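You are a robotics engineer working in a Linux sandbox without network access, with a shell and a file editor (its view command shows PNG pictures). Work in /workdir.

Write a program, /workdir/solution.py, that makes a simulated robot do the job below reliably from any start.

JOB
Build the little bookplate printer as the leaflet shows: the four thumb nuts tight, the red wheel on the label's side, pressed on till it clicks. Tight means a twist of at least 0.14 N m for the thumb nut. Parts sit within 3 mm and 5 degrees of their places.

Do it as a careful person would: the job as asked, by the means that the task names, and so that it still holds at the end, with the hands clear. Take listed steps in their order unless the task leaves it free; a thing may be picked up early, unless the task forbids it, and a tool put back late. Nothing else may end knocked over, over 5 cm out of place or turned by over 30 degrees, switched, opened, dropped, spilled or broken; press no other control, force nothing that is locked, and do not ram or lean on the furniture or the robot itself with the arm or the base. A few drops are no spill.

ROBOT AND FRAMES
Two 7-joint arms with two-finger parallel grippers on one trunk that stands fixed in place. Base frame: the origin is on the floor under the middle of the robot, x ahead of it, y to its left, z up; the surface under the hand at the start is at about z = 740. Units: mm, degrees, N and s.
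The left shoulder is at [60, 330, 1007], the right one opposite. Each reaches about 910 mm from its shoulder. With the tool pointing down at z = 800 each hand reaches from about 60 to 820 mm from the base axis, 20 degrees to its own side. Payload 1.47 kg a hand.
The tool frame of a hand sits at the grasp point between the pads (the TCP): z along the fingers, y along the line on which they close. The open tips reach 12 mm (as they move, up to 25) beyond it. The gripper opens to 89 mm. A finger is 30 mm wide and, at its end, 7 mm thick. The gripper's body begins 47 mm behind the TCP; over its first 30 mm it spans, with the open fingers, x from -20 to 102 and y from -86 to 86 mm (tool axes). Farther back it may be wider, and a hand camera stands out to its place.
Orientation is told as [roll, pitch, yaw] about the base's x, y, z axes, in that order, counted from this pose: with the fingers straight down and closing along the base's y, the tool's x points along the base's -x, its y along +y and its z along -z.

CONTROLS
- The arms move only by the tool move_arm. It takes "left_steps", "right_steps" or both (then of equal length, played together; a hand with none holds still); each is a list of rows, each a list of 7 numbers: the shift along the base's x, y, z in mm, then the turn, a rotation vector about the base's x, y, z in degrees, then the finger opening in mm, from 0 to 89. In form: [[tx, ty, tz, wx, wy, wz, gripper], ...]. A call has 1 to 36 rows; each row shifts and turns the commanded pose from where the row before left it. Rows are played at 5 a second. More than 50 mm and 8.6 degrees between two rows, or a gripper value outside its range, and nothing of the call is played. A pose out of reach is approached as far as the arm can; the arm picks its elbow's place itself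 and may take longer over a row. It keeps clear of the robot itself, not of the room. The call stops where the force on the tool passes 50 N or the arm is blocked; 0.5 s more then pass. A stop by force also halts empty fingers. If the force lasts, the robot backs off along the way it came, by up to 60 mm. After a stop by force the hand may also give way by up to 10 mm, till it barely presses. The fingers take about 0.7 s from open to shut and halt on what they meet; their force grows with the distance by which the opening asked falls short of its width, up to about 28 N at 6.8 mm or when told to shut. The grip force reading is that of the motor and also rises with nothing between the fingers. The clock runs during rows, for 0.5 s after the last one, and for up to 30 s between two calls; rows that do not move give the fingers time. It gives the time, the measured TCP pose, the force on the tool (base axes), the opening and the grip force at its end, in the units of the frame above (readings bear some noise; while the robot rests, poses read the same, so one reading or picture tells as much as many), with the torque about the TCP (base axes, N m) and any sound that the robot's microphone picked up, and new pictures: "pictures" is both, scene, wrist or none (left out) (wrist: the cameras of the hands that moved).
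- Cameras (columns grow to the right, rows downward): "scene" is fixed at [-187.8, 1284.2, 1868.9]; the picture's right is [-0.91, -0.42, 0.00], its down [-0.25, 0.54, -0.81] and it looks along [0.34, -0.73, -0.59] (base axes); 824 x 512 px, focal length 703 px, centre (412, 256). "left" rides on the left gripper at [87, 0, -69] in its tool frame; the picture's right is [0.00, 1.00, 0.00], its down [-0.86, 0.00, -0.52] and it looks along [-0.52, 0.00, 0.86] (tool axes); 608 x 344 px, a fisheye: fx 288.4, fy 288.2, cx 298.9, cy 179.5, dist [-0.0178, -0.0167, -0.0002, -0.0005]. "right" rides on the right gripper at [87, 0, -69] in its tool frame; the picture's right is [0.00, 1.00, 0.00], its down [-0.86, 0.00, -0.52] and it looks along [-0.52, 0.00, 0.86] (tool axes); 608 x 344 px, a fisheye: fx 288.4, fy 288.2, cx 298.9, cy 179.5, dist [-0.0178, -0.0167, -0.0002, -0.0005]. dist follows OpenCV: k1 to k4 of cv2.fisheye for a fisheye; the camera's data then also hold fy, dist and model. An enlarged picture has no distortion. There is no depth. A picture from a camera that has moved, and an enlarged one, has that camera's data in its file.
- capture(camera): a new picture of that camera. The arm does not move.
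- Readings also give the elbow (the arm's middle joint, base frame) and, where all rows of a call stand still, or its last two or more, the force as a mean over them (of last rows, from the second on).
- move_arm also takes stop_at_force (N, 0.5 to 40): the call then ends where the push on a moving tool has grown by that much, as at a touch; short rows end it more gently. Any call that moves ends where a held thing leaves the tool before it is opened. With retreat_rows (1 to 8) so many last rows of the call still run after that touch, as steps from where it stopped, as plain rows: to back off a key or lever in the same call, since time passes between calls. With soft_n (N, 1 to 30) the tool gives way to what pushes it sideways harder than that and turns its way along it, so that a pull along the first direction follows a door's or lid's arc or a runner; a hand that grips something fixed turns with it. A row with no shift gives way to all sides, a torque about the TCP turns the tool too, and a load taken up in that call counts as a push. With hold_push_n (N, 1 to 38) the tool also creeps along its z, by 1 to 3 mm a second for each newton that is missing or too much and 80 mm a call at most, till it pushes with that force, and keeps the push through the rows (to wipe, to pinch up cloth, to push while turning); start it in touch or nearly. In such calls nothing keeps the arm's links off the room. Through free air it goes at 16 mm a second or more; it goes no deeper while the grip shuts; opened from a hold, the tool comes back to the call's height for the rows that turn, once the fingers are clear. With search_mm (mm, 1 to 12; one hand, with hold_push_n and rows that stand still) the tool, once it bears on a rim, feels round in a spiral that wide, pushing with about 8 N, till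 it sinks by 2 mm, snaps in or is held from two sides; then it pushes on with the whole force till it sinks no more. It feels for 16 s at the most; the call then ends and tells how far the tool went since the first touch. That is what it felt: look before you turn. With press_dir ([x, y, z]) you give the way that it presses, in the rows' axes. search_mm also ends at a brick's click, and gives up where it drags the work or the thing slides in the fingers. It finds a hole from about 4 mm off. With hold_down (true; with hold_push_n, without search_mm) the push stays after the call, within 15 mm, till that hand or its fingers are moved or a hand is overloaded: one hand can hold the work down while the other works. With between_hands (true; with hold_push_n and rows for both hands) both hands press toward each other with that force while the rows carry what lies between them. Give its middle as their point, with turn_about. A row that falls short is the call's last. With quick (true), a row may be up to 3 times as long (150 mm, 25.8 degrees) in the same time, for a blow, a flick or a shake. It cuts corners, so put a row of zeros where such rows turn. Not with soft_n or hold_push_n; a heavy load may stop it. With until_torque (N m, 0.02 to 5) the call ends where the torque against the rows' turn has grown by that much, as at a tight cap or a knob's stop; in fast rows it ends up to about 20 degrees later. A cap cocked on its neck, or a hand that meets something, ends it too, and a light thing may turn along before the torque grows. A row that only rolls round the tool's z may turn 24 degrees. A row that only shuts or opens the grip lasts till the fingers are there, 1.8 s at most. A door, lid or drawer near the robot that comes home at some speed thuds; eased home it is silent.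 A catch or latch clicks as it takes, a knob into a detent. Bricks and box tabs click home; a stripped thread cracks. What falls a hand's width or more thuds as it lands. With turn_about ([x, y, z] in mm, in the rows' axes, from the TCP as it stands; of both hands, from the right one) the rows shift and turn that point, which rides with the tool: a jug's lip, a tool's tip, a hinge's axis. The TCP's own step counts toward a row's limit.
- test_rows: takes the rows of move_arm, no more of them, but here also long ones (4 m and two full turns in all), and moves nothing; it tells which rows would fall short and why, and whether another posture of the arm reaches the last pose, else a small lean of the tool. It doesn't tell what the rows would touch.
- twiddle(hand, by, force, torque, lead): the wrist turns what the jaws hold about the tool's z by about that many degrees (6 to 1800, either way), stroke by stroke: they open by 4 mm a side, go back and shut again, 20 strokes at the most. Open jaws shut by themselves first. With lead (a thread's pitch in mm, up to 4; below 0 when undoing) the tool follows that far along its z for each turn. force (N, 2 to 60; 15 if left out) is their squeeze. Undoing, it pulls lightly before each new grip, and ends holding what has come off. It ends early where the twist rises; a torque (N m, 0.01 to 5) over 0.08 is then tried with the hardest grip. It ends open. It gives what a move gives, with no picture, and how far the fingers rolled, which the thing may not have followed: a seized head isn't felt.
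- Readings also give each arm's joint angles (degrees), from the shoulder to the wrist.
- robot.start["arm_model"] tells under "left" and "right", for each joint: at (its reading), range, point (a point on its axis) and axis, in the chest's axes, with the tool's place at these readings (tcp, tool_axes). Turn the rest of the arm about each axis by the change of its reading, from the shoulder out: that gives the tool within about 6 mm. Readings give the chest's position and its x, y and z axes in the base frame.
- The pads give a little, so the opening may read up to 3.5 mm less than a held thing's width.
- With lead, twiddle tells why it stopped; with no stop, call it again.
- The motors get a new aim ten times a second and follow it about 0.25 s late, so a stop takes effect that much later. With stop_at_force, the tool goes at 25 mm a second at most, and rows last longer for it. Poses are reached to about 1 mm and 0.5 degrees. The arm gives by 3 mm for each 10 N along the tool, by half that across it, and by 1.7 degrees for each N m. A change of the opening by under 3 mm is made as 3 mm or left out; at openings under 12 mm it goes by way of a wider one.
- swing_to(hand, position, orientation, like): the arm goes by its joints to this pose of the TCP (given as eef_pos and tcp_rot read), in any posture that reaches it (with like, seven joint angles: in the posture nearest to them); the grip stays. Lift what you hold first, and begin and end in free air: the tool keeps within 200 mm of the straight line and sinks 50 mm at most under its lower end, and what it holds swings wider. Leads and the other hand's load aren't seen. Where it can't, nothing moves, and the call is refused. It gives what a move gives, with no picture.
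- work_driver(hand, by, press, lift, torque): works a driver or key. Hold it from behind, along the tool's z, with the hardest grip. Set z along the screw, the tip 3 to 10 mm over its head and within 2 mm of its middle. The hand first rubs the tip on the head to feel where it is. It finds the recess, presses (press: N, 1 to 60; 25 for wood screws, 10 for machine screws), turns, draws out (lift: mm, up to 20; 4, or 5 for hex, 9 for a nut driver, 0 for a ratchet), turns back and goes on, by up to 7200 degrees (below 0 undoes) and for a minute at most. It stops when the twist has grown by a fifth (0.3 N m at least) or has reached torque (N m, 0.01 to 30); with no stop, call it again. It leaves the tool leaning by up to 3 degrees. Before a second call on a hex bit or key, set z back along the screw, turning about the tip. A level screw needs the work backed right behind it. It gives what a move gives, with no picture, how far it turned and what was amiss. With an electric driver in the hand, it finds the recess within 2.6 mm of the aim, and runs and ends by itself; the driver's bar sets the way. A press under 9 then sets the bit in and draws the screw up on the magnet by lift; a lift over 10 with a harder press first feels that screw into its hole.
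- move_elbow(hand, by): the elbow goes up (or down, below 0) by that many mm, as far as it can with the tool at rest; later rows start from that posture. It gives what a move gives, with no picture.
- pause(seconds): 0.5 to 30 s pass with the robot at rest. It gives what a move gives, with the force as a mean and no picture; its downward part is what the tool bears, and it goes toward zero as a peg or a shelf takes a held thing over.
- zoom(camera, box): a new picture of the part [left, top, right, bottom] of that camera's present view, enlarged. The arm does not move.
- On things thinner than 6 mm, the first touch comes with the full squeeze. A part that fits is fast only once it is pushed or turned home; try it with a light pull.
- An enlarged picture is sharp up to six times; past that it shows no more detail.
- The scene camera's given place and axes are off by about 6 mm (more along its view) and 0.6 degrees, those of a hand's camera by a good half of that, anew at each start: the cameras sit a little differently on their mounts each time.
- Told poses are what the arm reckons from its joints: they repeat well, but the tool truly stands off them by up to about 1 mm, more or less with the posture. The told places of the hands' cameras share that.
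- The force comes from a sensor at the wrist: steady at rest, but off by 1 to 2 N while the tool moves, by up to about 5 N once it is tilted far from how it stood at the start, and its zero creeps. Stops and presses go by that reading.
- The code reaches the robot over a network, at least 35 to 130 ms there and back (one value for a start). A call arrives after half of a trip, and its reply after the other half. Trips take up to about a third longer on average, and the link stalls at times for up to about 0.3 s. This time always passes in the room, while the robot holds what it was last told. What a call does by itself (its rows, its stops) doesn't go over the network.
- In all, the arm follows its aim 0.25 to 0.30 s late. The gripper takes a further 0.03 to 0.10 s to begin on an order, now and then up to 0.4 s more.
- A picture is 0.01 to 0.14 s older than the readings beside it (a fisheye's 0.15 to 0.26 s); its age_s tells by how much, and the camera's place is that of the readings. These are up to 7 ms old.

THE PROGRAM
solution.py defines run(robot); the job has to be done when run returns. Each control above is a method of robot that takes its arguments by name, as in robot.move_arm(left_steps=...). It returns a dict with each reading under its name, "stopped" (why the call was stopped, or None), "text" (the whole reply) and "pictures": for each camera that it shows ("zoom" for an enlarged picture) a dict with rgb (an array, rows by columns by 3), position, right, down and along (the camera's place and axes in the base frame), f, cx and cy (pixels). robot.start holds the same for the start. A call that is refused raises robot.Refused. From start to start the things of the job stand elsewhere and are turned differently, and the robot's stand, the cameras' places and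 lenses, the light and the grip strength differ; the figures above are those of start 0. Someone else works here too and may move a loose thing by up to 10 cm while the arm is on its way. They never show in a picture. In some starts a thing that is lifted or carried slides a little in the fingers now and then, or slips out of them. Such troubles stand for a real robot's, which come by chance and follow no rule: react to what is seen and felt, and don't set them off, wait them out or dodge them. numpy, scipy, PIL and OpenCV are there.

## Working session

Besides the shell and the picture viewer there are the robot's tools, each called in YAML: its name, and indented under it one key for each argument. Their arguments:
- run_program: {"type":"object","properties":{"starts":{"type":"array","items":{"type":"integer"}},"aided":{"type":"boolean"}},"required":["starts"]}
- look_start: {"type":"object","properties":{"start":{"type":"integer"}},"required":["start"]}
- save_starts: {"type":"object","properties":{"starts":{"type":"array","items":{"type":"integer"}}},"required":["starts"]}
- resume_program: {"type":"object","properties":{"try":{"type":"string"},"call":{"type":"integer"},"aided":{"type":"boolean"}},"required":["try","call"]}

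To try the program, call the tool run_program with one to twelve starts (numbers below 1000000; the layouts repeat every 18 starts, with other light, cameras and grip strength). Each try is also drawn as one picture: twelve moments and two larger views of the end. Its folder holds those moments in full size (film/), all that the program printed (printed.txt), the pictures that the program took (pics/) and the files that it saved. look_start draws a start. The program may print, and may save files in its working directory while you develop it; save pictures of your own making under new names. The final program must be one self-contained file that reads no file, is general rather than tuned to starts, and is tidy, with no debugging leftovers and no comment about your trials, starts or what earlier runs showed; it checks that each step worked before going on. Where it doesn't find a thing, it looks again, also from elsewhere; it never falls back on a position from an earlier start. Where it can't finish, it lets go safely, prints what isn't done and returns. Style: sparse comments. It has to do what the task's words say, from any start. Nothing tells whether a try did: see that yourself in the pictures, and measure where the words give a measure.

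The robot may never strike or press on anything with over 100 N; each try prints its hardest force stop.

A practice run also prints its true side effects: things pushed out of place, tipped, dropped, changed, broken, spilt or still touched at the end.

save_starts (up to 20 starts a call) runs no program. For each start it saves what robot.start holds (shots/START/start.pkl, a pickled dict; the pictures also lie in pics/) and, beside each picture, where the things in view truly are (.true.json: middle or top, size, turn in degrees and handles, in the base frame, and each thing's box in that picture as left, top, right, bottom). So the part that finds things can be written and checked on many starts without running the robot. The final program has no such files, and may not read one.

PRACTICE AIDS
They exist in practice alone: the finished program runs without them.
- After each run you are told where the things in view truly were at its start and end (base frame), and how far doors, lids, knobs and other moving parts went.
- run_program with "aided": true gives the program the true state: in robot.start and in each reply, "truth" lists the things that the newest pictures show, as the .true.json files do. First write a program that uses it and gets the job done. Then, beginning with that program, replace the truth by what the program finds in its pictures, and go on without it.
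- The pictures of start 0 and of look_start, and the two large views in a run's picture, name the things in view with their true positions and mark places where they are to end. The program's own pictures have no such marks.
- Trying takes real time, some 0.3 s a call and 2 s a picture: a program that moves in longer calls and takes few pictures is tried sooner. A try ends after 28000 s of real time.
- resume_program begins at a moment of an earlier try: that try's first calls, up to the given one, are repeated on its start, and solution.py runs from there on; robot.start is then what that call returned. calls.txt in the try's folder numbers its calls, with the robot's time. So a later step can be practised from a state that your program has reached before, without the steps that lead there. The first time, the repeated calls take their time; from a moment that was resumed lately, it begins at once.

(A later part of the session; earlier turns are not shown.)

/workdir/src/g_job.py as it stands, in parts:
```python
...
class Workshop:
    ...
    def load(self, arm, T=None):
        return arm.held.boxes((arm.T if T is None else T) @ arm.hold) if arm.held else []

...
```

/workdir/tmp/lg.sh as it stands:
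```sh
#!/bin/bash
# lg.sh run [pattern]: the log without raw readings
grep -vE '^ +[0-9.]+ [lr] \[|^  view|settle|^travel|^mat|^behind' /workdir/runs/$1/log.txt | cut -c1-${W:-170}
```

```bash
cd /workdir && W=200 tmp/lg.sh 021_start0 | grep -v "settle" | tail -n 120
```

```text
plan bearing ('5.3', array([534.76,  77.84, 760.  ]), 'left', array([-0. ,  0. , 27.7]), array([ 0.,  0., -1.]), (30, 30), 90)
look bearing [535.49  78.15 760.  ] [0.73 0.32 0.  ] [-177.75  -28.35   -0.  ] 0.96 True
plan bearing ('5.3', array([445.48, 288.14, 760.  ]), 'left', array([-0. ,  0. , 27.7]), array([ 0.,  0., -1.]), (30, 30), 90)
look bearing [446.34 287.77 760.  ] [ 0.86 -0.37  0.  ] [-0.   -0.    0.11] 0.95 True
base [535.03 -60.25 748.92] [  0.    -0.02 -89.85] 0.90 tops (0.9166666666666666, 24)
in hand bearing [ 0.05 -0.03 -0.48] [-0.26 -0.46  0.16] 0.96
lower bearing False 0.3
base [535.02 -60.05 748.99] [ -0.02   0.01 -89.82] 0.89 tops (0.8866539237399896, 48)
check bearing [ 0.33 -0.5   0.01] [0.   0.   0.13] 0.93
STATE bearing1 clock 113.3
===== bearing
plan bearing None
aside bearing [535.49  78.15 760.  ] [ 0. -0. -1.] -> [469.98 279.54 792.16] [-0.95  0.   -0.31] [-1.  0.  0.] 27.1 11.9 left 16.0 pitch 30 42
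look bearing [535.73  78.17 760.  ] [0.23 0.01 0.  ] [177.72  28.58  -0.  ] 0.97 True
plan bearing ('5.3', array([535.73,  78.17, 760.  ]), 'left', array([-0. ,  0. , 27.7]), array([ 0.,  0., -1.]), (30, 30), 90)
look bearing [535.31  78.03 760.  ] [-0.41 -0.13  0.  ] [177.73  28.51  -0.  ] 0.99 True
plan bearing None
aside bearing [535.31  78.03 760.  ] [ 0.  0. -1.] -> [469.98 279.54 792.16] [-0.95  0.   -0.31] [-1.  0.  0.] 27.3 11.9 left 16.0 pitch 30 42
look bearing [535.53  78.39 760.  ] [0.22 0.36 0.  ] [177.71  28.65   0.  ] 0.99 True
plan bearing ('5.3', array([535.53,  78.39, 760.  ]), 'left', array([-0. ,  0. , 27.7]), array([ 0.,  0., -1.]), (30, 30), 90)
look bearing [535.31  78.05 760.  ] [-0.22 -0.35  0.  ] [-177.68  -28.78   -0.  ] 0.96 True
plan bearing None
aside bearing [535.31  78.05 760.  ] [-0. -0. -1.] -> [469.98 279.54 792.16] [-0.95  0.   -0.31] [-1.  0.  0.] 27.3 11.9 left 16.0 pitch 30 42
look bearing [535.66  78.28 760.  ] [0.35 0.24 0.  ] [177.72  28.56  -0.  ] 0.95 True
plan bearing ('5.3', array([535.66,  78.28, 760.  ]), 'left', array([-0. ,  0. , 27.7]), array([ 0.,  0., -1.]), (30, 30), 90)
look bearing [535.5   78.15 760.  ] [-0.16 -0.13  0.  ] [-177.73  -28.53    0.  ] 1.00 True
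plan bearing None
aside bearing [535.5   78.15 760.  ] [-0.  0. -1.] -> [469.98 279.54 792.16] [-0.95  0.   -0.31] [-1.  0.  0.] 27.1 11.9 left 16.0 pitch 30 42
look bearing [535.59  78.21 760.  ] [0.09 0.06 0.  ] [177.67  28.89   0.  ] 0.95 True
plan bearing ('5.3', array([535.59,  78.21, 760.  ]), 'left', array([-0. ,  0. , 27.7]), array([ 0.,  0., -1.]), (30, 30), 90)
look bearing [535.35  77.82 760.  ] [-0.24 -0.39  0.  ] [-0.    0.   -0.27] 0.95 True
base [534.73 -60.13 749.06] [  0.     0.05 -90.16] 0.84 tops (0.5640023474891981, 24)
in hand bearing [ 0.37 -0.04  0.65] [ 0.06 -0.19 -0.09] 0.99
lower bearing False -0.6
base [534.97 -60.23 749.27] [ -0.06   0.03 -89.93] 0.87 tops (0.8413776475936174, 48)
check bearing [-0.4  -0.31  0.  ] [ 0.   -0.   -0.34] 0.90
STATE bearing2 clock 164.8
===== short roller
plan short roller ('2.5', array([ 548.6 , -299.27,  767.  ]), 'right', array([ 0. ,  0. , 15.7]), array([ 0.,  0., -1.]), (46, 46), 180)
look short roller [ 549.05 -299.89  764.55] [ 0.45 -0.61 -2.45] [ 0.01  1.25 -0.54] 0.81 False
plan short roller ('6.7', array([ 549.05, -299.89,  764.55]), 'right', array([ 2.73,  0.  , 15.46]), array([-0.17,  0.  , -0.98]), (46, 46), 180)
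look short roller [ 548.91 -299.7   764.59] [-0.14  0.19  0.04] [-0.01 -2.21  0.12] 0.88 False
base [534.67 -60.   748.5 ] [ -0.01  -0.07 -90.14] 0.88 tops (0.9166666666666666, 24)
in hand short roller [ 0.68  0.03 -1.82] [-0.01  0.32  0.08] 0.81
lower short roller False 1.3
base [534.75 -60.17 748.5 ] [ -0.04  -0.06 -90.11] 0.91 tops (0.9, 30)
check short roller [0.23 1.48 0.  ] [-0.   -0.   -0.24] 0.94
STATE short_roller1 clock 197.4
===== block
plan block ('2.2', array([382.6 ,  88.79, 772.  ]), 'right', array([ 0. ,  0. , 35.2]), array([ 0.,  0., -1.]), (30, 30), 270)
look block [382.52  89.39 772.  ] [-0.09  0.61  0.  ] [-0.   -0.   -0.13] 0.95 True
base [534.3  -59.23 748.79] [  0.     0.05 -90.07] 0.93 tops (0.9516978561878204, 24)
in hand block [-0.24  0.05  0.48] [-0.07  0.14  0.2 ] 0.93
lower block False 0.7
base [534.05 -59.45 748.83] [ -0.06   0.1  -90.1 ] 0.85 tops (0.9776631891727448, 48)
check block [-0.07 -0.05 -0.02] [-0.    0.    0.39] 0.96
STATE block1 clock 220.8
===== block
plan block ('4.0', array([584.76, 245.25, 772.  ]), 'left', array([ 0. ,  0. , 35.2]), array([ 0.,  0., -1.]), (30, 30), 90)
look block [585.17 244.68 772.  ] [ 0.41 -0.57  0.  ] [-0.   -0.    0.07] 1.00 True
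base [534.92 -59.42 748.74] [  0.01   0.09 -90.1 ] 0.88 tops (0.6785221993923187, 24)
in hand block [ 0.4   0.08 -0.57] [-0.42 -0.22 -0.07] 0.95
lower block False 1.7
base [534.87 -59.86 748.89] [  0.02   0.15 -89.99] 0.74 tops (0.8541666666666666, 48)
check block [0.25 0.18 0.01] [-0.    0.01 -0.6 ] 0.93
STATE block2 clock 249.1
===== plate
plan plate ('8.1', array([ 393.78, -319.54,  761.  ]), 'left', array([-59.  ,   0.  ,  18.93]), array([ 0.,  0., -1.]), (70, 70), 90)
look plate [ 394.82 -319.85  761.  ] [ 1.04 -0.31  0.  ] [-0.   -0.    0.03] 1.00 True
base [535.   -60.53 749.18] [ -0.     0.   -89.88] 0.71 tops (0.8284557486573855, 48)
in hand plate [-0.38 -0.33 -0.89] [-0.06  0.2  -0.28] 0.97
lower plate False 0.4
base [535.24 -60.54 748.97] [ -0.01  -0.03 -89.89] 0.55 tops (0.7313737515360117, 48)
check plate [-0.26  0.27 -0.01] [ 0.    0.   -0.18] 0.99
STATE plate1 clock 271.8
===== felt
plan felt ('7.7', array([387.2 , -60.21, 759.5 ]), 'left', array([-59.  ,   0.  ,  17.27]), array([ 0.,  0., -1.]), (66, 66), 90)
look felt [388.18 -59.93 759.5 ] [0.99 0.29 0.  ] [0.   0.   0.29] 0.86 True
base [534.85 -59.5  748.92] [  0.01   0.02 -89.94] 0.88 tops (0.8571428571428571, 14)
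in hand felt [-0.11 -0.03 -1.01] [-0.26  0.12  0.05] 0.86
lower felt False 0.4
base [534.96 -59.64 749.01] [  0.01   0.05 -89.96] 0.87 tops (0.9090909090909091, 44)
check felt [ 0.19 -1.02 -0.01] [-0.    0.    0.33] 0.78
STATE felt1 clock 293.4
===== long roller
plan long roller ('5.9', array([ 549.13, -225.14,  765.  ]), 'right', array([ 0.  ,  2.73, 15.46]), array([ 0.  , -0.17, -0.98]), (46, 46), 180)
look long roller [ 548.77 -225.42  765.  ] [-0.36 -0.28  0.  ] [-0.   -0.   -0.94] 0.64 True
base [535.17 -60.04 748.88] [  0.01  -0.03 -90.17] 0.78 tops (0.9006137251853943, 24)
in hand long roller [ 0.25  0.01 -1.91] [0.   0.82 0.03] 0.83
lower long roller False 0.7
base [534.8  -60.1  748.97] [  0.01  -0.03 -90.18] 0.78 tops (0.8428321041994624, 36)
check long roller [-0.62  1.8   0.  ] [-0.   -0.   -0.04] 0.83
STATE long_roller1 clock 321.8
===== cap
plan cap ('4.7', array([503.49, 149.93, 757.  ]), 'left', array([ 0. ,  0. , 22.2]), array([ 0.,  0., -1.]), (30, 30), 90)
look cap [504.1  149.97 757.  ] [0.61 0.04 0.  ] [-0.   -0.    0.12] 0.94 True
base [534.73 -59.71 748.91] [  0.03   0.03 -89.77] 0.78 tops (0.9583333333333334, 24)
in hand cap [ 0.81 -0.   -1.23] [-0.13  0.59 -0.06] 0.90
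lower cap False 0.2
base [534.76 -60.77 748.95] [ -0.06   0.02 -89.92] 0.77 tops (0.6444718204438686, 48)
check cap [-0.74  0.14  0.01] [-0.    0.   -0.02] 0.84
STATE cap1 clock 348.1
===== cap
plan cap None
aside cap [397.3  392.24 748.  ] [ 0. -1. -0.] -> [509.96 239.52 759.62] [ 0.   -0.47  0.88] [0. 0. 1.] 29.5 16.1 left 84.0 pitch 30 32
look cap [398.41 393.1  748.78] [1.11 0.86 0.78] [ 0.86 -0.15  0.27] 0.97 False
plan cap None
aside cap [398.41 393.1  748.78] [ 0.   -1.    0.02] -> [509.96 239.52 759.62] [ 0.   -0.47  0.88] [0. 0. 1.] 28.7 15.8 left 84.0 pitch 30 31
look cap [398.19 392.93 748.92] [-0.23 -0.17  0.13] [-0.1   0.05 -0.03] 0.99 False
in hand cap [-0.19  0.05  0.81] [ 0.17 -1.84  0.04] 0.97
plan cap ('5.2', array([509.96, 239.52, 757.  ]), 'left', array([ 0. ,  0. , 22.2]), array([ 0.,  0., -1.]), (30, 30), 90)
look cap [505.24 239.19 757.  ] [-4.72 -0.33 -0.  ] [-0.    0.   -0.15] 0.84 True
TROUBLE the arm did not get there
TROUBLE the arm did not get there
TROUBLE the arm did not get there
TROUBLE the arm did not get there
TROUBLE the arm did not get there
TROUBLE the arm did not get there
TROUBLE the arm did not get there
TROUBLE the arm did not get there
```

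```bash
cd /workdir && grep -nE "settle bearing|look bearing|view" runs/021_start0/log.txt | sed -n 1,70p | cut -c1-170
```

```text
9:  view 1 left [ 399.4  250.6 1089.7] 88.7
16:  view 2 right [ 400.1 -250.4 1090.3] 88.7
26:  view 3 right [432.2 -13.3 993.5] 88.7
29:  view 4 right [ 531.9 -133.9  994.6] 88.7
32:  view 5 right [ 431.2 -253.9  995.2] 88.7
35:  view 6 right [ 531.6 -373.8  994.3] 88.7
38:  view 7 right [ 430.1 -493.9  994.8] 88.7
43:  view 8 left [ 428.9 -110.8 1004. ] 88.7
46:  view 9 left [ 529.5    8.6 1003.8] 88.7
49:  view 10 left [ 429.5  127.5 1003.7] 88.7
52:  view 11 left [ 530.2  248.4 1003.9] 88.7
55:  view 12 left [ 429.9  368.6 1003.9] 88.7
80:   settle bearing 0.86 0.86f 0.55 0.55 0.81 0.80f 1702
81:   settle bearing 0.98 0.99f 0.60 0.53 0.60f 0.96 0.96f 959
83:   settle bearing 0.86 0.86f 0.54 0.54 0.80 0.80f 1702
109:  view 13 right [392.4 -58.6 907.2] 88.7
118:  view 14 left [534.4  78.  857.3] 29.6
119:   settle bearing 0.99 0.95f 0.49 0.52f 0.46 1.00 0.96f 201
120:look bearing [535.49  78.15 760.  ] [0.73 0.32 0.  ] [-177.75  -28.35   -0.  ] 0.96 True
124:  view 15 left [444.8 287.9 857.6] 29.6
125:   settle bearing 0.98 0.95f 0.25 0.55 0.48f 0.96 0.93f 199
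126:look bearing [446.34 287.77 760.  ] [ 0.86 -0.37  0.  ] [-0.   -0.    0.11] 0.95 True
133:  view 16 left [577.2 -60.5 911.5] 16.0
135:  view 17 left [577.2 -60.5 911.5] 16.0
142:  view 18 left [577.3 -57.9 915.8] 29.6
144:  view 19 left [577.3 -57.9 915.8] 29.6
152:  view 20 left [496.3  71.2 842.7] 20.7
153:   settle bearing 0.69 0.96f 0.45 0.47 0.66 0.97f 164
154:look bearing [535.73  78.17 760.  ] [0.23 0.01 0.  ] [177.72  28.58  -0.  ] 0.97 True
158:  view 21 left [535.5  77.7 857.2] 29.6
159:   settle bearing 1.00 0.99f 0.45 0.51f 0.34 0.52f 1.00 0.99f 201
160:look bearing [535.31  78.03 760.  ] [-0.41 -0.13  0.  ] [177.73  28.51  -0.  ] 0.99 True
165:  view 22 left [495.   72.4 843.4] 20.7
166:   settle bearing 0.98 0.99f 0.64 0.64f 0.63 0.62f 0.99 0.99f 164
167:look bearing [535.53  78.39 760.  ] [0.22 0.36 0.  ] [177.71  28.65   0.  ] 0.99 True
171:  view 23 left [535.2  77.7 858.1] 29.6
172:   settle bearing 0.96 0.95f 0.28 0.52f 0.35 0.52f 1.00 0.96f 201
173:look bearing [535.31  78.05 760.  ] [-0.22 -0.35  0.  ] [-177.68  -28.78   -0.  ] 0.96 True
178:  view 24 left [495.   71.7 842.5] 20.7
179:   settle bearing 0.70 0.95f 0.34 0.36 0.67 0.95f 164
180:look bearing [535.66  78.28 760.  ] [0.35 0.24 0.  ] [177.72  28.56  -0.  ] 0.95 True
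184:  view 25 left [535.6  78.6 857.6] 29.6
185:   settle bearing 0.99 0.99f 0.32 0.30 0.99 1.00f 201
186:look bearing [535.5   78.15 760.  ] [-0.16 -0.13  0.  ] [-177.73  -28.53    0.  ] 1.00 True
191:  view 26 left [495.3  71.8 842.8] 20.7
192:   settle bearing 0.94 0.95f 0.59 0.59f 0.62 0.60f 0.98 0.95f 164
193:look bearing [535.59  78.21 760.  ] [0.09 0.06 0.  ] [177.67  28.89   0.  ] 0.95 True
197:  view 27 left [535.7  77.7 857.3] 29.6
198:   settle bearing 0.99 0.95f 0.37 0.53f 0.54 0.46f 0.98 0.95f 199
199:look bearing [535.35  77.82 760.  ] [-0.24 -0.39  0.  ] [-0.    0.   -0.27] 0.95 True
206:  view 28 left [491.8 -60.2 912.4] 16.0
208:  view 29 left [491.8 -60.2 912.4] 16.0
215:  view 30 left [491.3 -58.9 916. ] 29.6
217:  view 31 left [491.3 -58.9 916. ] 29.6
226:  view 32 right [ 548.3 -299.5  852.4] 46.1
232:  view 33 right [ 536.7 -299.7  849.1] 46.1
241:  view 34 right [532.8 -59.8 903.5] 31.6
243:  view 35 right [532.8 -59.8 903.5] 31.6
250:  view 36 right [511.3 -61.3 913.2] 46.4
252:  view 37 right [511.3 -61.3 913.2] 46.4
259:  view 38 right [382.6  89.7 876.2] 30.4
268:  view 39 right [577.8 -59.4 929.7] 16.0
270:  view 40 right [577.8 -59.4 929.7] 16.0
277:  view 41 right [577.4 -59.1 916.3] 29.6
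279:  view 42 right [577.4 -59.1 916.3] 29.6
288:  view 43 left [585.2 245.8 877. ] 29.6
297:  view 44 left [490.7 -58.9 931. ] 16.0
299:  view 45 left [490.7 -58.9 931. ] 16.0
306:  view 46 left [491.6 -58.7 915.1] 29.6
308:  view 47 left [491.6 -58.7 915.1] 29.6
```

```bash
cd /workdir && n=$(grep -n "in hand cap" runs/021_start0/log.txt | tail -1 | cut -d: -f1); sed -n "$((n-14)),$((n+40))p" runs/021_start0/log.txt | cut -c1-330; python3 - <<'E'
import pickle
s=pickle.load(open('/workdir/shots/0/start.pkl','rb'))
print(s['arm_model']['left']['range'], s['arm_model']['right']['range'])
print(s['arm_model']['left'])
E
```

```text
plan cap None
aside cap [398.41 393.1  748.78] [ 0.   -1.    0.02] -> [509.96 239.52 759.62] [ 0.   -0.47  0.88] [0. 0. 1.] 28.7 15.8 left 84.0 pitch 30 31
travel left [398.44 435.51 822.25] cost 0 top 824
    362.2 l [398.4 435.2 822.8] yaw 269.9 [ -0.09 -30.4 ] F [-0.2  0.3  0. ] M [-0.05 -0.02 -0.01] gap 88.7 q [ -5   5 -27 138  33  59  35] 
  view 69 left [398.4 435.2 822.8] 88.7
   settle cap 0.99 0.84f 0.77 0.56f 0.74 0.56f 0.87 0.68f 240
look cap [398.19 392.93 748.92] [-0.23 -0.17  0.13] [-0.1   0.05 -0.03] 0.99 False
    364.2 l [397.7 412.4 782.1] yaw 269.4 [  0.27 -29.8 ] F [-0.1  0.4  0.1] M [-0.07 -0.02 -0.01] gap 88.7 q [ -3  10 -24 142  40  52  31] 
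    365.9 l [398.5 399.7 762. ] yaw 269.9 [  0.18 -29.8 ] F [-0.2  0.3 -0.1] M [-0.07 -0.03 -0.01] gap 88.7 q [  1  13 -25 142  45  50  28] 
    367.1 l [398.5 399.8 762.3] yaw 269.9 [  0.18 -29.8 ] F [-0.2  0.5  0.7] M [-0.09 -0.03  0.  ] gap 84.0 q [  1  13 -25 142  45  50  28] 
    368.8 l [398.2 400.3 790. ] yaw 269.9 [  0.18 -29.8 ] F [-0.2  0.4 -0.7] M [-0.08 -0.04 -0.01] gap 84.0 q [  1   8 -27 143  40  52  33] 
travel left [501.6  239.52 797.13] cost 3 top 800
    374.1 l [501.4 239.  797. ] yaw 180.2 [-0.09 30.9 ] F [-0.9 -0.3 -0.6] M [ 0.01 -0.11  0.  ] gap 84.0 q [  26   12  -21  137 -120   -1  127] 
  view 70 left [501.4 239.  797. ] 84.0
in hand cap [-0.19  0.05  0.81] [ 0.17 -1.84  0.04] 0.97
    375.6 l [501.4 239.1 782.3] yaw 179.8 [ 0.27 32.7 ] F [-0.6 -0.2 -0.5] M [ 0.   -0.07 -0.01] gap 84.0 q [  14   14   -8  135 -137    3  144] 
    377.6 l [501.2 240.  773.6] yaw 179.8 [ 0.27 32.7 ] F [-1.   0.  -0.1] M [ 0.01 -0.12  0.03] gap 84.0 q [  12   16   -5  135 -140    4  147] stopped in row 7 (left hand): the force on the tool changed by as much as was asked; the commanded pose now lies on the row's line, as far along as the tool got
    378.8 l [500.4 239.5 773.5] yaw 179.8 [ 0.27 32.7 ] F [-0.9 -0.4 -0.1] M [ 0.02 -0.12  0.02] gap 88.7 q [  12   15   -5  135 -140    4  147] 
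    380.4 l [476.5 239.7 811.5] yaw 179.8 [ 0.27 32.7 ] F [-0.7 -0.4 -0.2] M [ 0.02 -0.09  0.01] gap 88.7 q [  19    5  -14  143 -123    2  128] 
plan cap ('5.2', array([509.96, 239.52, 757.  ]), 'left', array([ 0. ,  0. , 22.2]), array([ 0.,  0., -1.]), (30, 30), 90)
travel left [509.96 239.52 849.2 ] cost 0 top 849
    385.8 l [509.8 239.7 849.3] yaw 90.0 [-0.   0.2] F [-0.3  0.2  0.1] M [-0.04 -0.04 -0.01] gap 29.6 q [  30   36  -29   91 -160  -58   85] 
  view 71 left [509.8 239.7 849.3] 29.6
   settle cap 0.83 0.84f 0.82 0.78f 0.80 0.77f 0.87 0.81f 193
look cap [505.24 239.19 757.  ] [-4.72 -0.33 -0.  ] [-0.    0.   -0.15] 0.84 True
    387.7 l [505.8 239.2 803.6] yaw 90.1 [0.  0.2] F [-0.3  0.1  0.2] M [-0.04 -0.06 -0.02] gap 29.6 q [  30   40  -28   94 -158  -52   83] 
    389.4 l [505.2 239.1 778.8] yaw 89.6 [-0.   0.2] F [-0.4  0.1  0.5] M [-0.04 -0.06 -0.01] gap 29.6 q [  29   42  -27   95 -156  -49   82] 
    390.8 l [505.3 239.  779.1] yaw 89.5 [ 0.1 -0.3] F [-0.2  0.1  0.8] M [-0.03 -0.08 -0.02] gap 16.0 q [  29   42  -27   94 -157  -50   82] 
    392.5 l [505.3 239.5 806.8] yaw 89.6 [ 0.2 -0.3] F [-0.3 -0.1 -0.3] M [ 0.   -0.06 -0.01] gap 16.0 q [  31   40  -29   94 -158  -53   83] 
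travel left [491.76 -60.9  903.1 ] cost 4 top 907
    395.7 l [492.7 -22.8 907.8] yaw 90.2 [-0.5  0.3] F [-0.3  0.2 -0.3] M [-0.06 -0.05 -0.01] gap 16.0 q [  44   67  -33   25 -150  -91  122] 
TROUBLE the arm did not get there
    396.9 l [491.3 -21.3 922.6] yaw 90.1 [-0.7  0.4] F [-0.3  0.2 -0.5] M [-0.04 -0.06 -0.02] gap 16.0 q [  44   67  -36   22 -147  -93  122] 
travel left [489.92 159.53 804.49] cost 0 top 923
    399.8 l [491.  157.8 804.2] yaw 90.0 [-0.2  0.2] F [-0.2 -0.1 -0.1] M [ 0.   -0.04 -0.01] gap 16.0 q [  43   42  -34   92 -152  -54   90] 
    402.0 l [491.5 157.9 779. ] yaw 90.0 [-0.2  0.2] F [-0.5  0.2  0.8] M [ 0.   -0.07 -0.02] gap 16.0 q [  42   45  -33   92 -151  -52   89] stopped in row 8 (left hand): the force on the tool changed by as much as was asked; the commanded pose now lies on the row's line, as far along as the tool got
    403.3 l [491.5 157.9 779. ] yaw 90.0 [-0.2  0.2] F [-0.4  0.1  0.3] M [-0.04 -0.08 -0.01] gap 25.7 q [  42   45  -33   92 -151  -52   89] 
    404.7 l [490.6 157.7 808.9] yaw 90.0 [-0.2  0.2] F [-0.3 -0.1  0.2] M [ 0.   -0.05 -0.01] gap 25.7 q [  44   42  -35   92 -152  -55   90] 
    406.3 l [490.5 158.2 906.2] yaw 90.0 [-0.2  0.2] F [-0.4  0.1  0.2] M [-0.03 -0.07 -0.02] gap 25.7 q [  47   36  -40   86 -156  -67   93] 
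travel left [ 428.92 -111.94 1003.73] cost 0 top 1004
    409.6 l [432.9 -92.8 996.2] yaw 90.2 [-0.2 11.4] F [-0.5  0.2  0. ] M [-0.04 -0.08 -0.01] gap 88.7 q [  53   58  -39   29 -139  -92  126] 
TROUBLE the arm did not get there
travel left [ 428.92 -111.94 1003.73] cost 0 top 1004
    410.7 l [431.5 -98.5 999.9] yaw 90.6 [-0.69 12.2 ] F [-0.3  0.2  0.2] M [-0.05 -0.04 -0.01] gap 88.7 q [  53   58  -41   27 -136  -92  127] 
TROUBLE the arm did not get there
travel left [ 428.92 -111.94 1003.73] cost 0 top 1004
    411.7 l [ 430.2 -100.7  999.7] yaw 90.6 [-0.69 12.4 ] F [-0.4 -0.1  0.3] M [ 0.   -0.06 -0.01] gap 88.7 q [  53   59  -41   26 -136  -93  128] 
TROUBLE the arm did not get there
travel left [ 428.92 -111.94 1003.73] cost 0 top 1004
    412.8 l [ 429.7 -101.5  998.8] yaw 90.6 [-0.69 12.4 ] F [-0.5  0.   0.2] M [ 0.   -0.09 -0.01] gap 88.7 q [  53   59  -41   25 -135  -93  128] 
TROUBLE the arm did not get there
travel left [ 428.92 -111.94 1003.73] cost 0 top 1004
    413.8 l [ 429.1 -102.7  998.9] yaw 90.6 [-0.79 12.5 ] F [-0.3  0.1  0.2] M [-0.02 -0.06 -0.01] gap 88.7 q [  53   59  -42   25 -135  -93  128] 
TROUBLE the arm did not get there
travel left [ 428.92 -111.94 1003.73] cost 0 top 1004
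[[-175.0, 175.0], [-116.0, 118.0], [-175.0, 175.0], [-3.0, 181.0], [-175.0, 175.0], [-95.0, 178.0], [-175.0, 175.0]] [[-175.0, 175.0], [-116.0, 118.0], [-175.0, 175.0], [-3.0, 181.0], [-175.0, 175.0], [-95.0, 178.0], [-175.0, 175.0]]
{'at': [53.82, -22.3, -16.65, 117.12, -6.25, 84.37, -141.01], 'range': [[-175.0, 175.0], [-116.0, 118.0], [-175.0, 175.0], [-3.0, 181.0], [-175.0, 175.0], [-95.0, 178.0], [-175.0, 175.0]], 'point': [[60.0, 330.0, 0.0], [60.0, 330.0, 0.0], [-5.6, 419.7, 271.1], [34.0, 391.1, 290.2], [310.2, 178.5, 333.2], [310.2, 178.5, 333.2], [369.3, 130.7, 236.2]], 'axis': [[0.0, 0.0, -1.0], [0.8071, 0.5904, 0.0], [0.224, -0.3063, -0.9252], [0.6167, 0.7796, -0.1087], [-0.7738, 0.6258, 0.0983], [0.6288, 0.7775, -0.0004], [0.0003, 0.0002, 1.0]], 'slides': [False, False, False, False, False, False, False], 'tcp': [369.2, 130.7, 86.4], 'tool_axes': [[-1.0, -0.0004, 0.0003], [-0.0004, 1.0, -0.0002], [-0.0003, -0.0002, -1.0]]}
```

```bash
cd /workdir && python3 - <<'E'
import cv2, numpy as np
ims=[cv2.imread(f'runs/021_start0/v/{n:03d}.png') for n in (14,20,15,71)]
ims=[cv2.resize(i,(640,int(640*i.shape[0]/i.shape[1]))) for i in ims]
h=max(i.shape[0] for i in ims)
ims=[np.pad(i,((0,h-i.shape[0]),(0,0),(0,0))) for i in ims]
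cv2.imwrite('tmp/o.png',np.vstack([np.hstack(ims[:2]),np.hstack(ims[2:])]))
E
```

```text
(no output)
```

View /workdir/tmp/o.png

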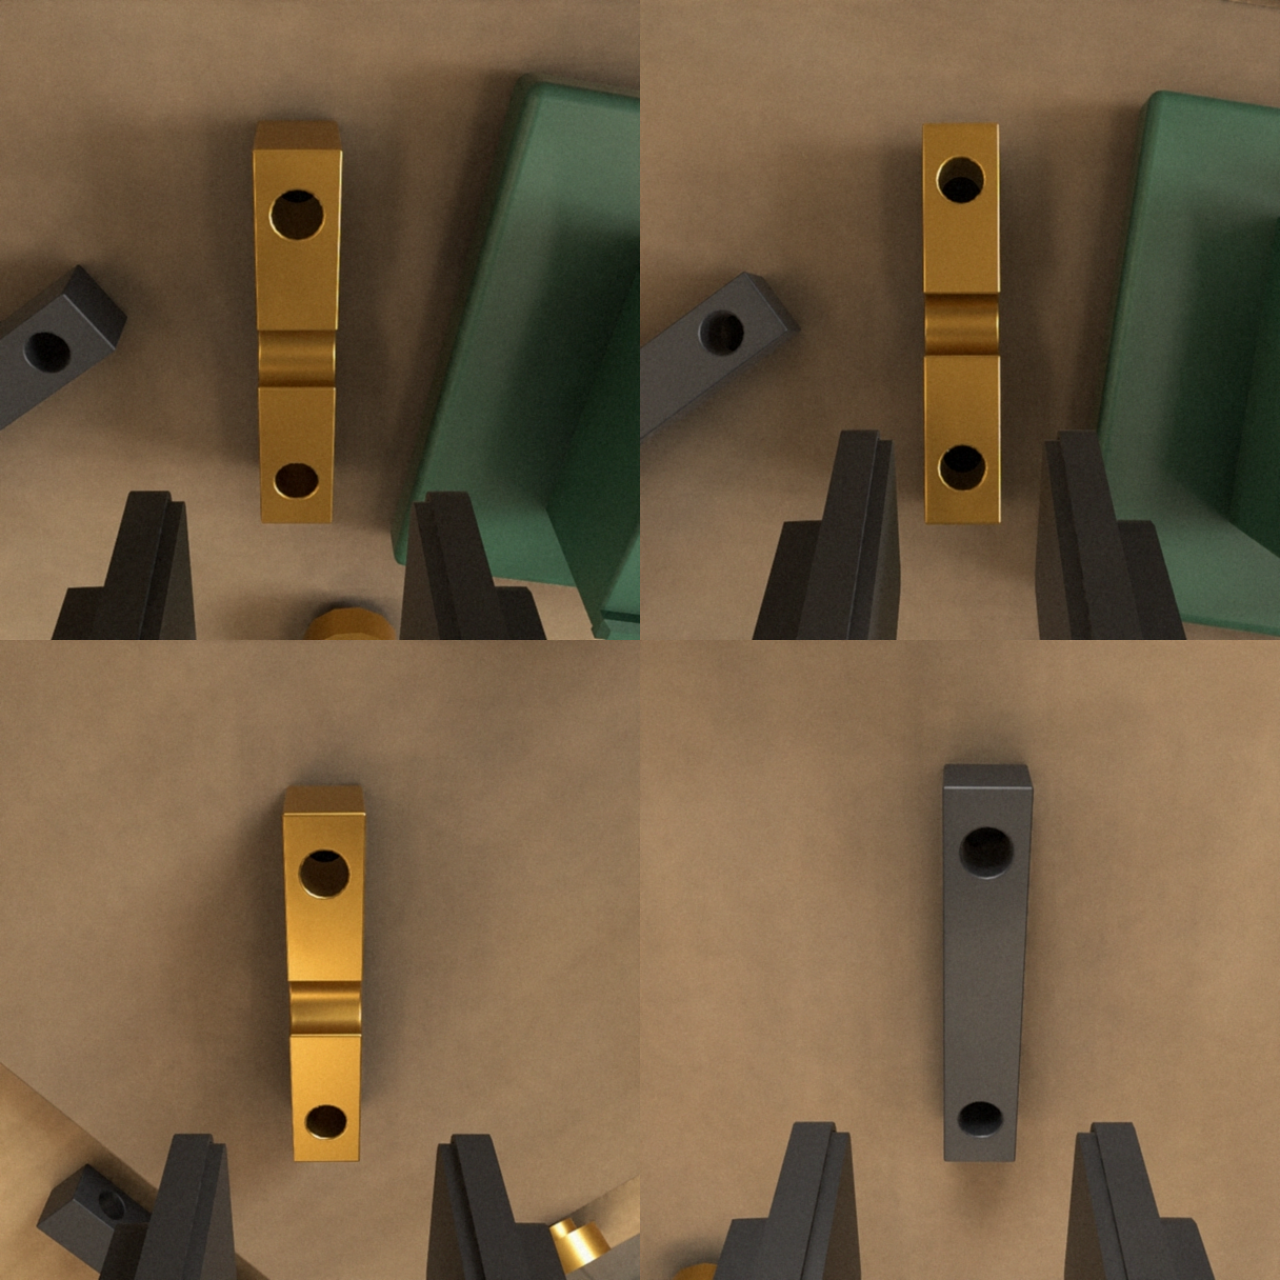

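```bash
cd /workdir && n=$(grep -n "fingers missed" runs/021_start1/log.txt | head -1 | cut -d: -f1); sed -n "$((n-12)),$((n+3))p" runs/021_start1/log.txt | cut -c1-200; grep -E "^find|TROUBLE" runs/021_start1/log.txt | tail -n 32 | cut -c1-120; echo ------; n=$(grep -n "not where it was" runs/021_start6/log.txt | head -1 | cut -d: -f1); sed -n "$((n-6)),$((n+1))p" runs/021_start6/log.txt | cut -c1-200;  grep -E "^find bearing" runs/021_start6/log.txt; echo -----; n=$(grep -n "lower bearing True" runs/021_start9/log.txt | head -1 | cut -d: -f1); sed -n "$((n-9)),$((n+10))p" runs/021_start9/log.txt | cut -c1-360
```

```text
STATE cap2 clock 445.1
===== nut
plan nut ('2.6', array([427.76, 325.98, 757.5 ]), 'left', array([ 0.  ,  0.  , 20.11]), array([ 0.,  0., -1.]), (39.5, 39.5), 150)
travel left [427.76 325.98 847.6 ] cost 0 top 915
    452.2 l [427.7 326.3 847.9] yaw 180.3 [-0.3 -0.1] F [-0.2  0.3  0.1] M [-0.05 -0.04 -0.02] gap 39.5 q [-48 -12  50 147  14  42  -9] 
  view 77 left [427.7 326.3 847.9] 39.5
   settle nut 0.98 0.98f 0.52 0.37f 86
look nut [427.96 325.76 757.5 ] [ 0.19 -0.22  0.  ] [0. 0. 0.] 0.98 True
    454.1 l [427.5 325.  802.2] yaw 179.8 [ 0.1 -0. ] F [-0.3  0.2  0.1] M [-0.03 -0.05 -0.02] gap 39.5 q [-51  -2  52 150   3  31  -2] 
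    455.7 l [428.7 326.7 777.2] yaw 179.8 [ 0.2 -0. ] F [-0.3  0.2 -0.1] M [-0.02 -0.05 -0.01] gap 39.5 q [-51   6  50 150  -9  27   7] 
    457.0 l [428.6 326.7 777.3] yaw 180.3 [ 0.1 -0. ] F [-0.2  0.1  0. ] M [-0.01 -0.04 -0.01] gap 16.5 q [-51   6  50 150  -9  27   7] 
    458.5 l [428.6 326.7 777.3] yaw 180.3 [ 0.1 -0. ] F [-0.2  0.1  0. ] M [-0.01 -0.04 -0.01] gap 39.5 q [-51   6  50 150  -9  27   7] 
TROUBLE the fingers missed the nut
    459.6 l [428.6 326.7 777.3] yaw 180.3 [ 0.1 -0. ] F [-0.4  0.1  0.1] M [-0.01 -0.07 -0.01] gap 39.5 q [-51   6  50 150  -9  27   7] 
    461.0 l [428.4 326.6 807.2] yaw 180.3 [ 0.1 -0. ] F [-0.2  0.3  0. ] M [-0.05 -0.03 -0.02] gap 39.5 q [-51  -3  52 149   5  32  -3] 
    462.7 l [428.4 326.9 906. ] yaw 180.3 [0.1 0.1] F [-0.3  0.6  0. ] M [-0.08 -0.05 -0.01] gap 39.5 q [-47 -21  45 143  19  54 -14] 
find base [534.64 -59.64 749.  ] merit 1.61 filled 0.58 share 0.85 True 1748
find plate [ 394.71 -319.67  761.  ] merit 1.60 filled 0.43 share 0.91 True 2500
find felt [387.63 -59.78 759.5 ] merit 1.67 filled 0.49 share 0.92 True 2500
find long roller [ 550.41 -224.26  767.  ] merit 1.50 filled 0.70 share 0.72 True 2500
find short roller [ 549.87 -299.07  767.  ] merit 1.68 filled 0.74 share 0.73 True 2500
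find wheel [ 565.04 -456.35  769.5 ] merit 1.47 filled 0.50 share 0.83 True 1733
find block [459.51  91.19 772.  ] merit 1.85 filled 0.71 share 0.95 True 2500
find block [574.28 284.89 772.  ] merit 1.61 filled 0.64 share 0.98 True 1146
find bearing [374.54  49.44 760.  ] merit 1.99 filled 0.81 share 0.97 True 2500
find bearing [584.23 125.37 760.  ] merit 1.72 filled 0.68 share 0.92 True 2500
find cap [465.4  203.87 757.  ] merit 1.95 filled 0.73 share 0.97 True 2500
find cap [370.76 359.88 757.  ] merit 1.58 filled 0.64 share 0.93 True 2500
find nut [592.22 209.96 757.5 ] merit 1.89 filled 0.78 share 0.96 True 2018
find nut [427.47 326.26 757.5 ] merit 1.91 filled 0.76 share 0.98 True 1684
find nut [531.29 202.06 757.5 ] merit 1.90 filled 0.78 share 0.97 True 1401
find nut [493.49 341.13 757.5 ] merit 1.70 filled 0.70 share 0.97 True 1071
TROUBLE the cap slipped out of the fingers
find wheel [ 565.11 -456.31  769.5 ] merit 1.33 filled 0.40 share 0.83 True 1563
find cap [466.47 205.18 757.  ] merit 1.86 filled 0.64 share 0.97 True 2500
find cap [371.11 359.51 757.  ] merit 1.53 filled 0.59 share 0.92 True 2500
find nut [427.76 325.98 757.5 ] merit 1.79 filled 0.72 share 0.98 True 2280
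find nut [592.62 209.86 757.5 ] merit 1.83 filled 0.77 share 0.96 True 1916
find nut [493.72 340.93 757.5 ] merit 1.58 filled 0.63 share 0.98 True 1576
find nut [531.62 201.9  757.5 ] merit 1.82 filled 0.77 share 0.98 True 1196
TROUBLE the fingers missed the nut
find wheel [ 565.33 -456.15  769.5 ] merit 1.15 filled 0.32 share 0.84 True 1569
find nut [592.43 209.92 757.5 ] merit 1.83 filled 0.72 share 0.98 True 2184
find nut [456.49 264.01 757.5 ] merit 1.88 filled 0.77 share 0.98 True 1841
find nut [531.43 201.98 757.5 ] merit 1.88 filled 0.71 share 0.98 True 1477
find nut [493.56 341.08 757.5 ] merit 1.80 filled 0.71 share 0.96 True 1163
------
aside bearing [519.95 290.31 792.58] [-1.    0.01 -0.02] -> [517.81 278.48 772.26] [-0.31  0.    0.95] [0. 0. 1.] 23.7 11.7 left 16.0 pitch 40 33
travel left [521.13 345.35 862.83] cost 6 top 883
    170.8 l [520.7 346.9 863.5] yaw 269.8 [ -0.92 -39.9 ] F [-0.2  0.   0.1] M [ 0.05 -0.01  0.01] gap 29.7 q [-15  17  -4 118  42  68  47] 
  view 24 left [520.7 346.9 863.5] 29.7
   settle bearing 0.33 0.18 0.23 0.32 172
look bearing [518.81 291.04 792.31] [-1.14  0.72 -0.27] [0.97 0.66 0.45] 0.33 False
TROUBLE the bearing is not where it was
    172.2 l [520.8 346.9 863.5] yaw 269.8 [ -0.92 -39.9 ] F [ 0.1 -0.1  0.2] M [ 0.06  0.02 -0.02] gap 29.7 q [-15  17  -4 118  42  68  47] 
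find bearing [498.59 281.57 760.  ] merit 1.89 filled 0.74 share 0.96 True 2500
find bearing [633.29 124.36 760.  ] merit 1.86 filled 0.82 share 0.90 True 2500
find bearing [516.92 314.06 760.  ] merit 1.77 filled 0.64 share 0.95 True 2500
-----
    230.0 l [442.  333.4 816.1] yaw 99.7 [-0.1  0.2] F [ 0.1 -0.2 -2.2] M [ 0.03  0.02 -0.01] gap 16.0 q [  5  -1  -5 146   0  34 -81] 
travel left [420.21 -30.3  912.  ] cost 4 top 916
    234.0 l [419.6 -29.9 911.9] yaw 88.4 [0.1 0. ] F [ 0.  -0.1 -1.9] M [ 0.01 -0.01  0.  ] gap 16.0 q [ 28  11  18 113  -4  56 -44] 
  view 31 left [419.6 -29.9 911.9] 16.0
base [463.05 -31.64 748.88] [ 0.06  0.   88.14] 0.94 tops (0.625, 24)
  view 32 left [419.6 -29.9 911.9] 16.0
in hand bearing [-0.36  0.   -0.51] [-0.15 -0.44 -0.14] 0.96
    235.9 l [419.8 -30.  906.8] yaw 87.9 [-0.4  0.2] F [ 0.  -0.5 -1.7] M [0.08 0.   0.  ] gap 16.0 q [ 28  11  18 114  -4  55 -44] 
    237.8 l [420.6 -30.5 885. ] yaw 88.0 [-0.2  0.3] F [ 0.3 -0.2 -1.6] M [0.03 0.05 0.  ] gap 16.0 q [ 28  13  18 116  -5  52 -43] stopped in row 7 (left hand): the force on the tool changed by as much as was asked; the commanded pose now lies on the row's line, as far along as the tool got
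lower bearing True 66.5
    256.8 l [419.5 -29.7 805. ] yaw 87.7 [-1.9  3. ] F [ 0.2  0.  -2.1] M [0.01 0.03 0.  ] gap 16.0 q [ 28  20  18 123  -8  35 -42] the left tool went since the first touch: [-1.4, 1.0, -8.5]
lower bearing True -13.5
    258.0 l [419.5 -29.7 805.1] yaw 87.6 [-1.9  3. ] F [ 0.3 -0.2  0.1] M [0.02 0.04 0.  ] gap 29.6 q [ 28  20  18 123  -8  35 -42] 
    260.2 l [416.4 -23.6 916.1] yaw 87.7 [-1.9  3. ] F [ 0.3 -0.4  0.2] M [ 0.06  0.03 -0.01] gap 29.6 q [ 25   7  20 118  -2  52 -46] 
  view 33 left [416.4 -23.6 916.1] 29.6
base [463.52 -31.61 748.76] [ 0.05 -0.   88.15] 0.93 tops (0.6883691487212976, 48)
  view 34 left [416.4 -23.6 916.1] 29.6
check bearing [-1.24 -0.28  0.  ] [-0.   -0.   -0.45] 0.93
STATE bearing1 clock 260.2
===== bearing
```

```bash
cd /workdir && n=$(grep -n "check felt" runs/021_start16/log.txt | head -1 | cut -d: -f1); tail -n +$((n-5)) runs/021_start16/log.txt | grep -E "^(find (felt|base|long)|TROUBLE|check|look|aside|plan|  view)" | cut -c1-170 | head -n 70; ls runs/021_start16; cat runs/021_start16/printed.txt | head -20
```

```text
  view 85 left [636.1  28.9 916.2] 65.9
  view 86 left [636.1  28.9 916.2] 65.9
check felt [2.09 0.7  0.01] [0.   0.   0.22] 0.64
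TROUBLE the felt is not in its place
  view 87 left [ 530.9   40.2 1002.6] 88.8
  view 88 left [ 631.7  160.1 1003.5] 88.8
  view 89 left [ 531.7  279.4 1002.6] 88.8
  view 90 left [ 631.1  399.4 1003.3] 88.8
  view 91 left [ 532.2  520.  1003. ] 88.8
  view 92 right [ 531.6  137.3 1004.5] 88.3
  view 93 right [ 631.4   18.2 1005.8] 88.3
  view 94 right [ 531.5 -102.5 1005. ] 88.3
  view 95 right [ 631.1 -221.8 1005.6] 88.3
  view 96 right [ 530.2 -341.8 1005.5] 88.3
find felt [714.81  28.37 789.87] merit 1.05 filled 0.27 share 0.55 False 2500
find long roller [650.42 -75.72 767.  ] merit 1.40 filled 0.51 share 0.71 True 2500
plan felt None
aside felt [714.81  28.37 789.87] [-0.45 -0.85  0.26] -> [490.38 248.37 774.7 ] [ 0. -1.  0.] [ 0. -1.  0.] 11.6 3.1 right 5.0 pitch 18 18
  view 97 right [691.9  11.4 878. ] 18.9
look felt [721.2   38.78 787.31] [ 6.39 10.41 -2.56] [-1.41 -7.85 -5.13] 0.39 False
TROUBLE the felt is not where it was
  view 98 right [ 533.   138.7 1005.4] 88.8
  view 99 right [ 631.9   17.5 1005.2] 88.8
  view 100 right [ 530.8 -101.8 1005.1] 88.8
  view 101 right [ 631.3 -222.6 1005.3] 88.8
  view 102 right [ 530.5 -341.5 1005.4] 88.8
  view 103 left [ 530.5   39.3 1003. ] 88.8
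  view 104 left [ 631.5  159.8 1003.4] 88.8
  view 105 left [ 531.4  279.4 1002.7] 88.8
  view 106 left [ 631.8  400.6 1003.4] 88.8
  view 107 left [ 532.   519.1 1003.4] 88.8
find felt [627.82 -79.14 769.68] merit 1.19 filled 0.60 share 0.48 False 2500
find long roller [650.17 -75.81 767.  ] merit 0.88 filled 0.25 share 0.70 True 2500
plan felt None
aside felt [627.82 -79.14 769.68] [ 0.08 -0.91 -0.41] -> [489.86 -31.63 774.7 ] [ 0. -1.  0.] [ 0. -1.  0.] 23.1 11.5 right 5.0 pitch 38 25
  view 108 right [566.2 -44.9 838.9] 18.4
look felt [633.84 -74.7  772.61] [6.02 4.44 2.93] [0.15 1.59 2.09] 0.65 False
TROUBLE the fingers met something
  view 109 right [ 531.3  137.8 1005.5] 88.3
  view 110 right [ 631.2   17.3 1005.4] 88.3
  view 111 right [ 530.7 -102.1 1005. ] 88.3
  view 112 right [ 631.6 -222.5 1005.8] 88.3
  view 113 right [ 531.1 -342.  1005.7] 88.3
  view 114 left [ 531.2   38.8 1002.9] 88.8
  view 115 left [ 631.3  160.  1002.8] 88.8
  view 116 left [ 530.8  279.5 1003.2] 88.8
  view 117 left [ 632.4  399.8 1003.2] 88.8
  view 118 left [ 531.5  519.7 1003.3] 88.8
find felt [632.35 -81.85 763.41] merit 1.10 filled 0.39 share 0.52 False 2500
find long roller [653.02 -75.47 767.  ] merit 1.09 filled 0.21 share 0.66 True 2500
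plan felt None
aside felt [632.35 -81.85 763.41] [ 0.07 -0.98 -0.19] -> [489.86 -31.63 774.7 ] [ 0. -1.  0.] [ 0. -1.  0.] 8.6 2.9 right 5.0 pitch 11 4
  view 119 right [632.6 -59.1 879.2] 19.2
look felt [640.28 -76.68 762.57] [ 7.93  5.17 -0.84] [-0.92 -2.97  2.11] 0.57 False
TROUBLE -4.0 is not a number from 0 to 89
  view 120 right [ 532.1  137.7 1005.5] 88.8
  view 121 right [ 631.2   17.6 1005.7] 88.8
  view 122 right [ 531.1 -101.4 1005.2] 88.8
  view 123 right [ 631.2 -222.2 1005.4] 88.8
  view 124 right [ 530.5 -341.3 1005.1] 88.8
  view 125 left [ 532.1   38.3 1004.3] 88.8
  view 126 left [ 630.8  160.1 1002.2] 88.8
  view 127 left [ 531.3  279.8 1003.2] 88.8
  view 128 left [ 631.6  399.7 1003. ] 88.8
  view 129 left [ 532.   519.3 1003.5] 88.8
find felt [631.87 -77.96 767.79] merit 1.11 filled 0.49 share 0.47 False 2500
find long roller [652.98 -75.89 767.  ] merit 0.80 filled 0.08 share 0.65 True 2500
plan felt None
aside felt [631.87 -77.96 767.79] [-0.11  0.99 -0.07] -> [489.86 -31.63 774.7 ] [0. 1. 0.] [0. 1. 0.] 4.2 1.4 right 5.0 pitch 4 6
  view 130 right [632.5 -72.1 851.5] 18.9
calls.txt
film
film.png
log.txt
pics
printed.txt
solution.py
state_bearing1.pkl
state_bearing2.pkl
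state_block1.pkl
state_block2.pkl
state_plate1.pkl
state_short_roller1.pkl
v
Trouble: the bearing slipped out of the fingers
Trouble: the block slipped out of the fingers
Trouble: the block slipped out of the fingers
Trouble: the felt is not in its place
Trouble: the felt is not where it was
Trouble: the fingers met something
Trouble: -4.0 is not a number from 0 to 89
Trouble: the felt is not where it was
Trouble: no felt could be taken up
Trouble: -4.0 is not a number from 0 to 89
Trouble: no felt could be taken up
Stopped: gave up on the felt - not done: felt, long roller, cap, nut, wheel
```

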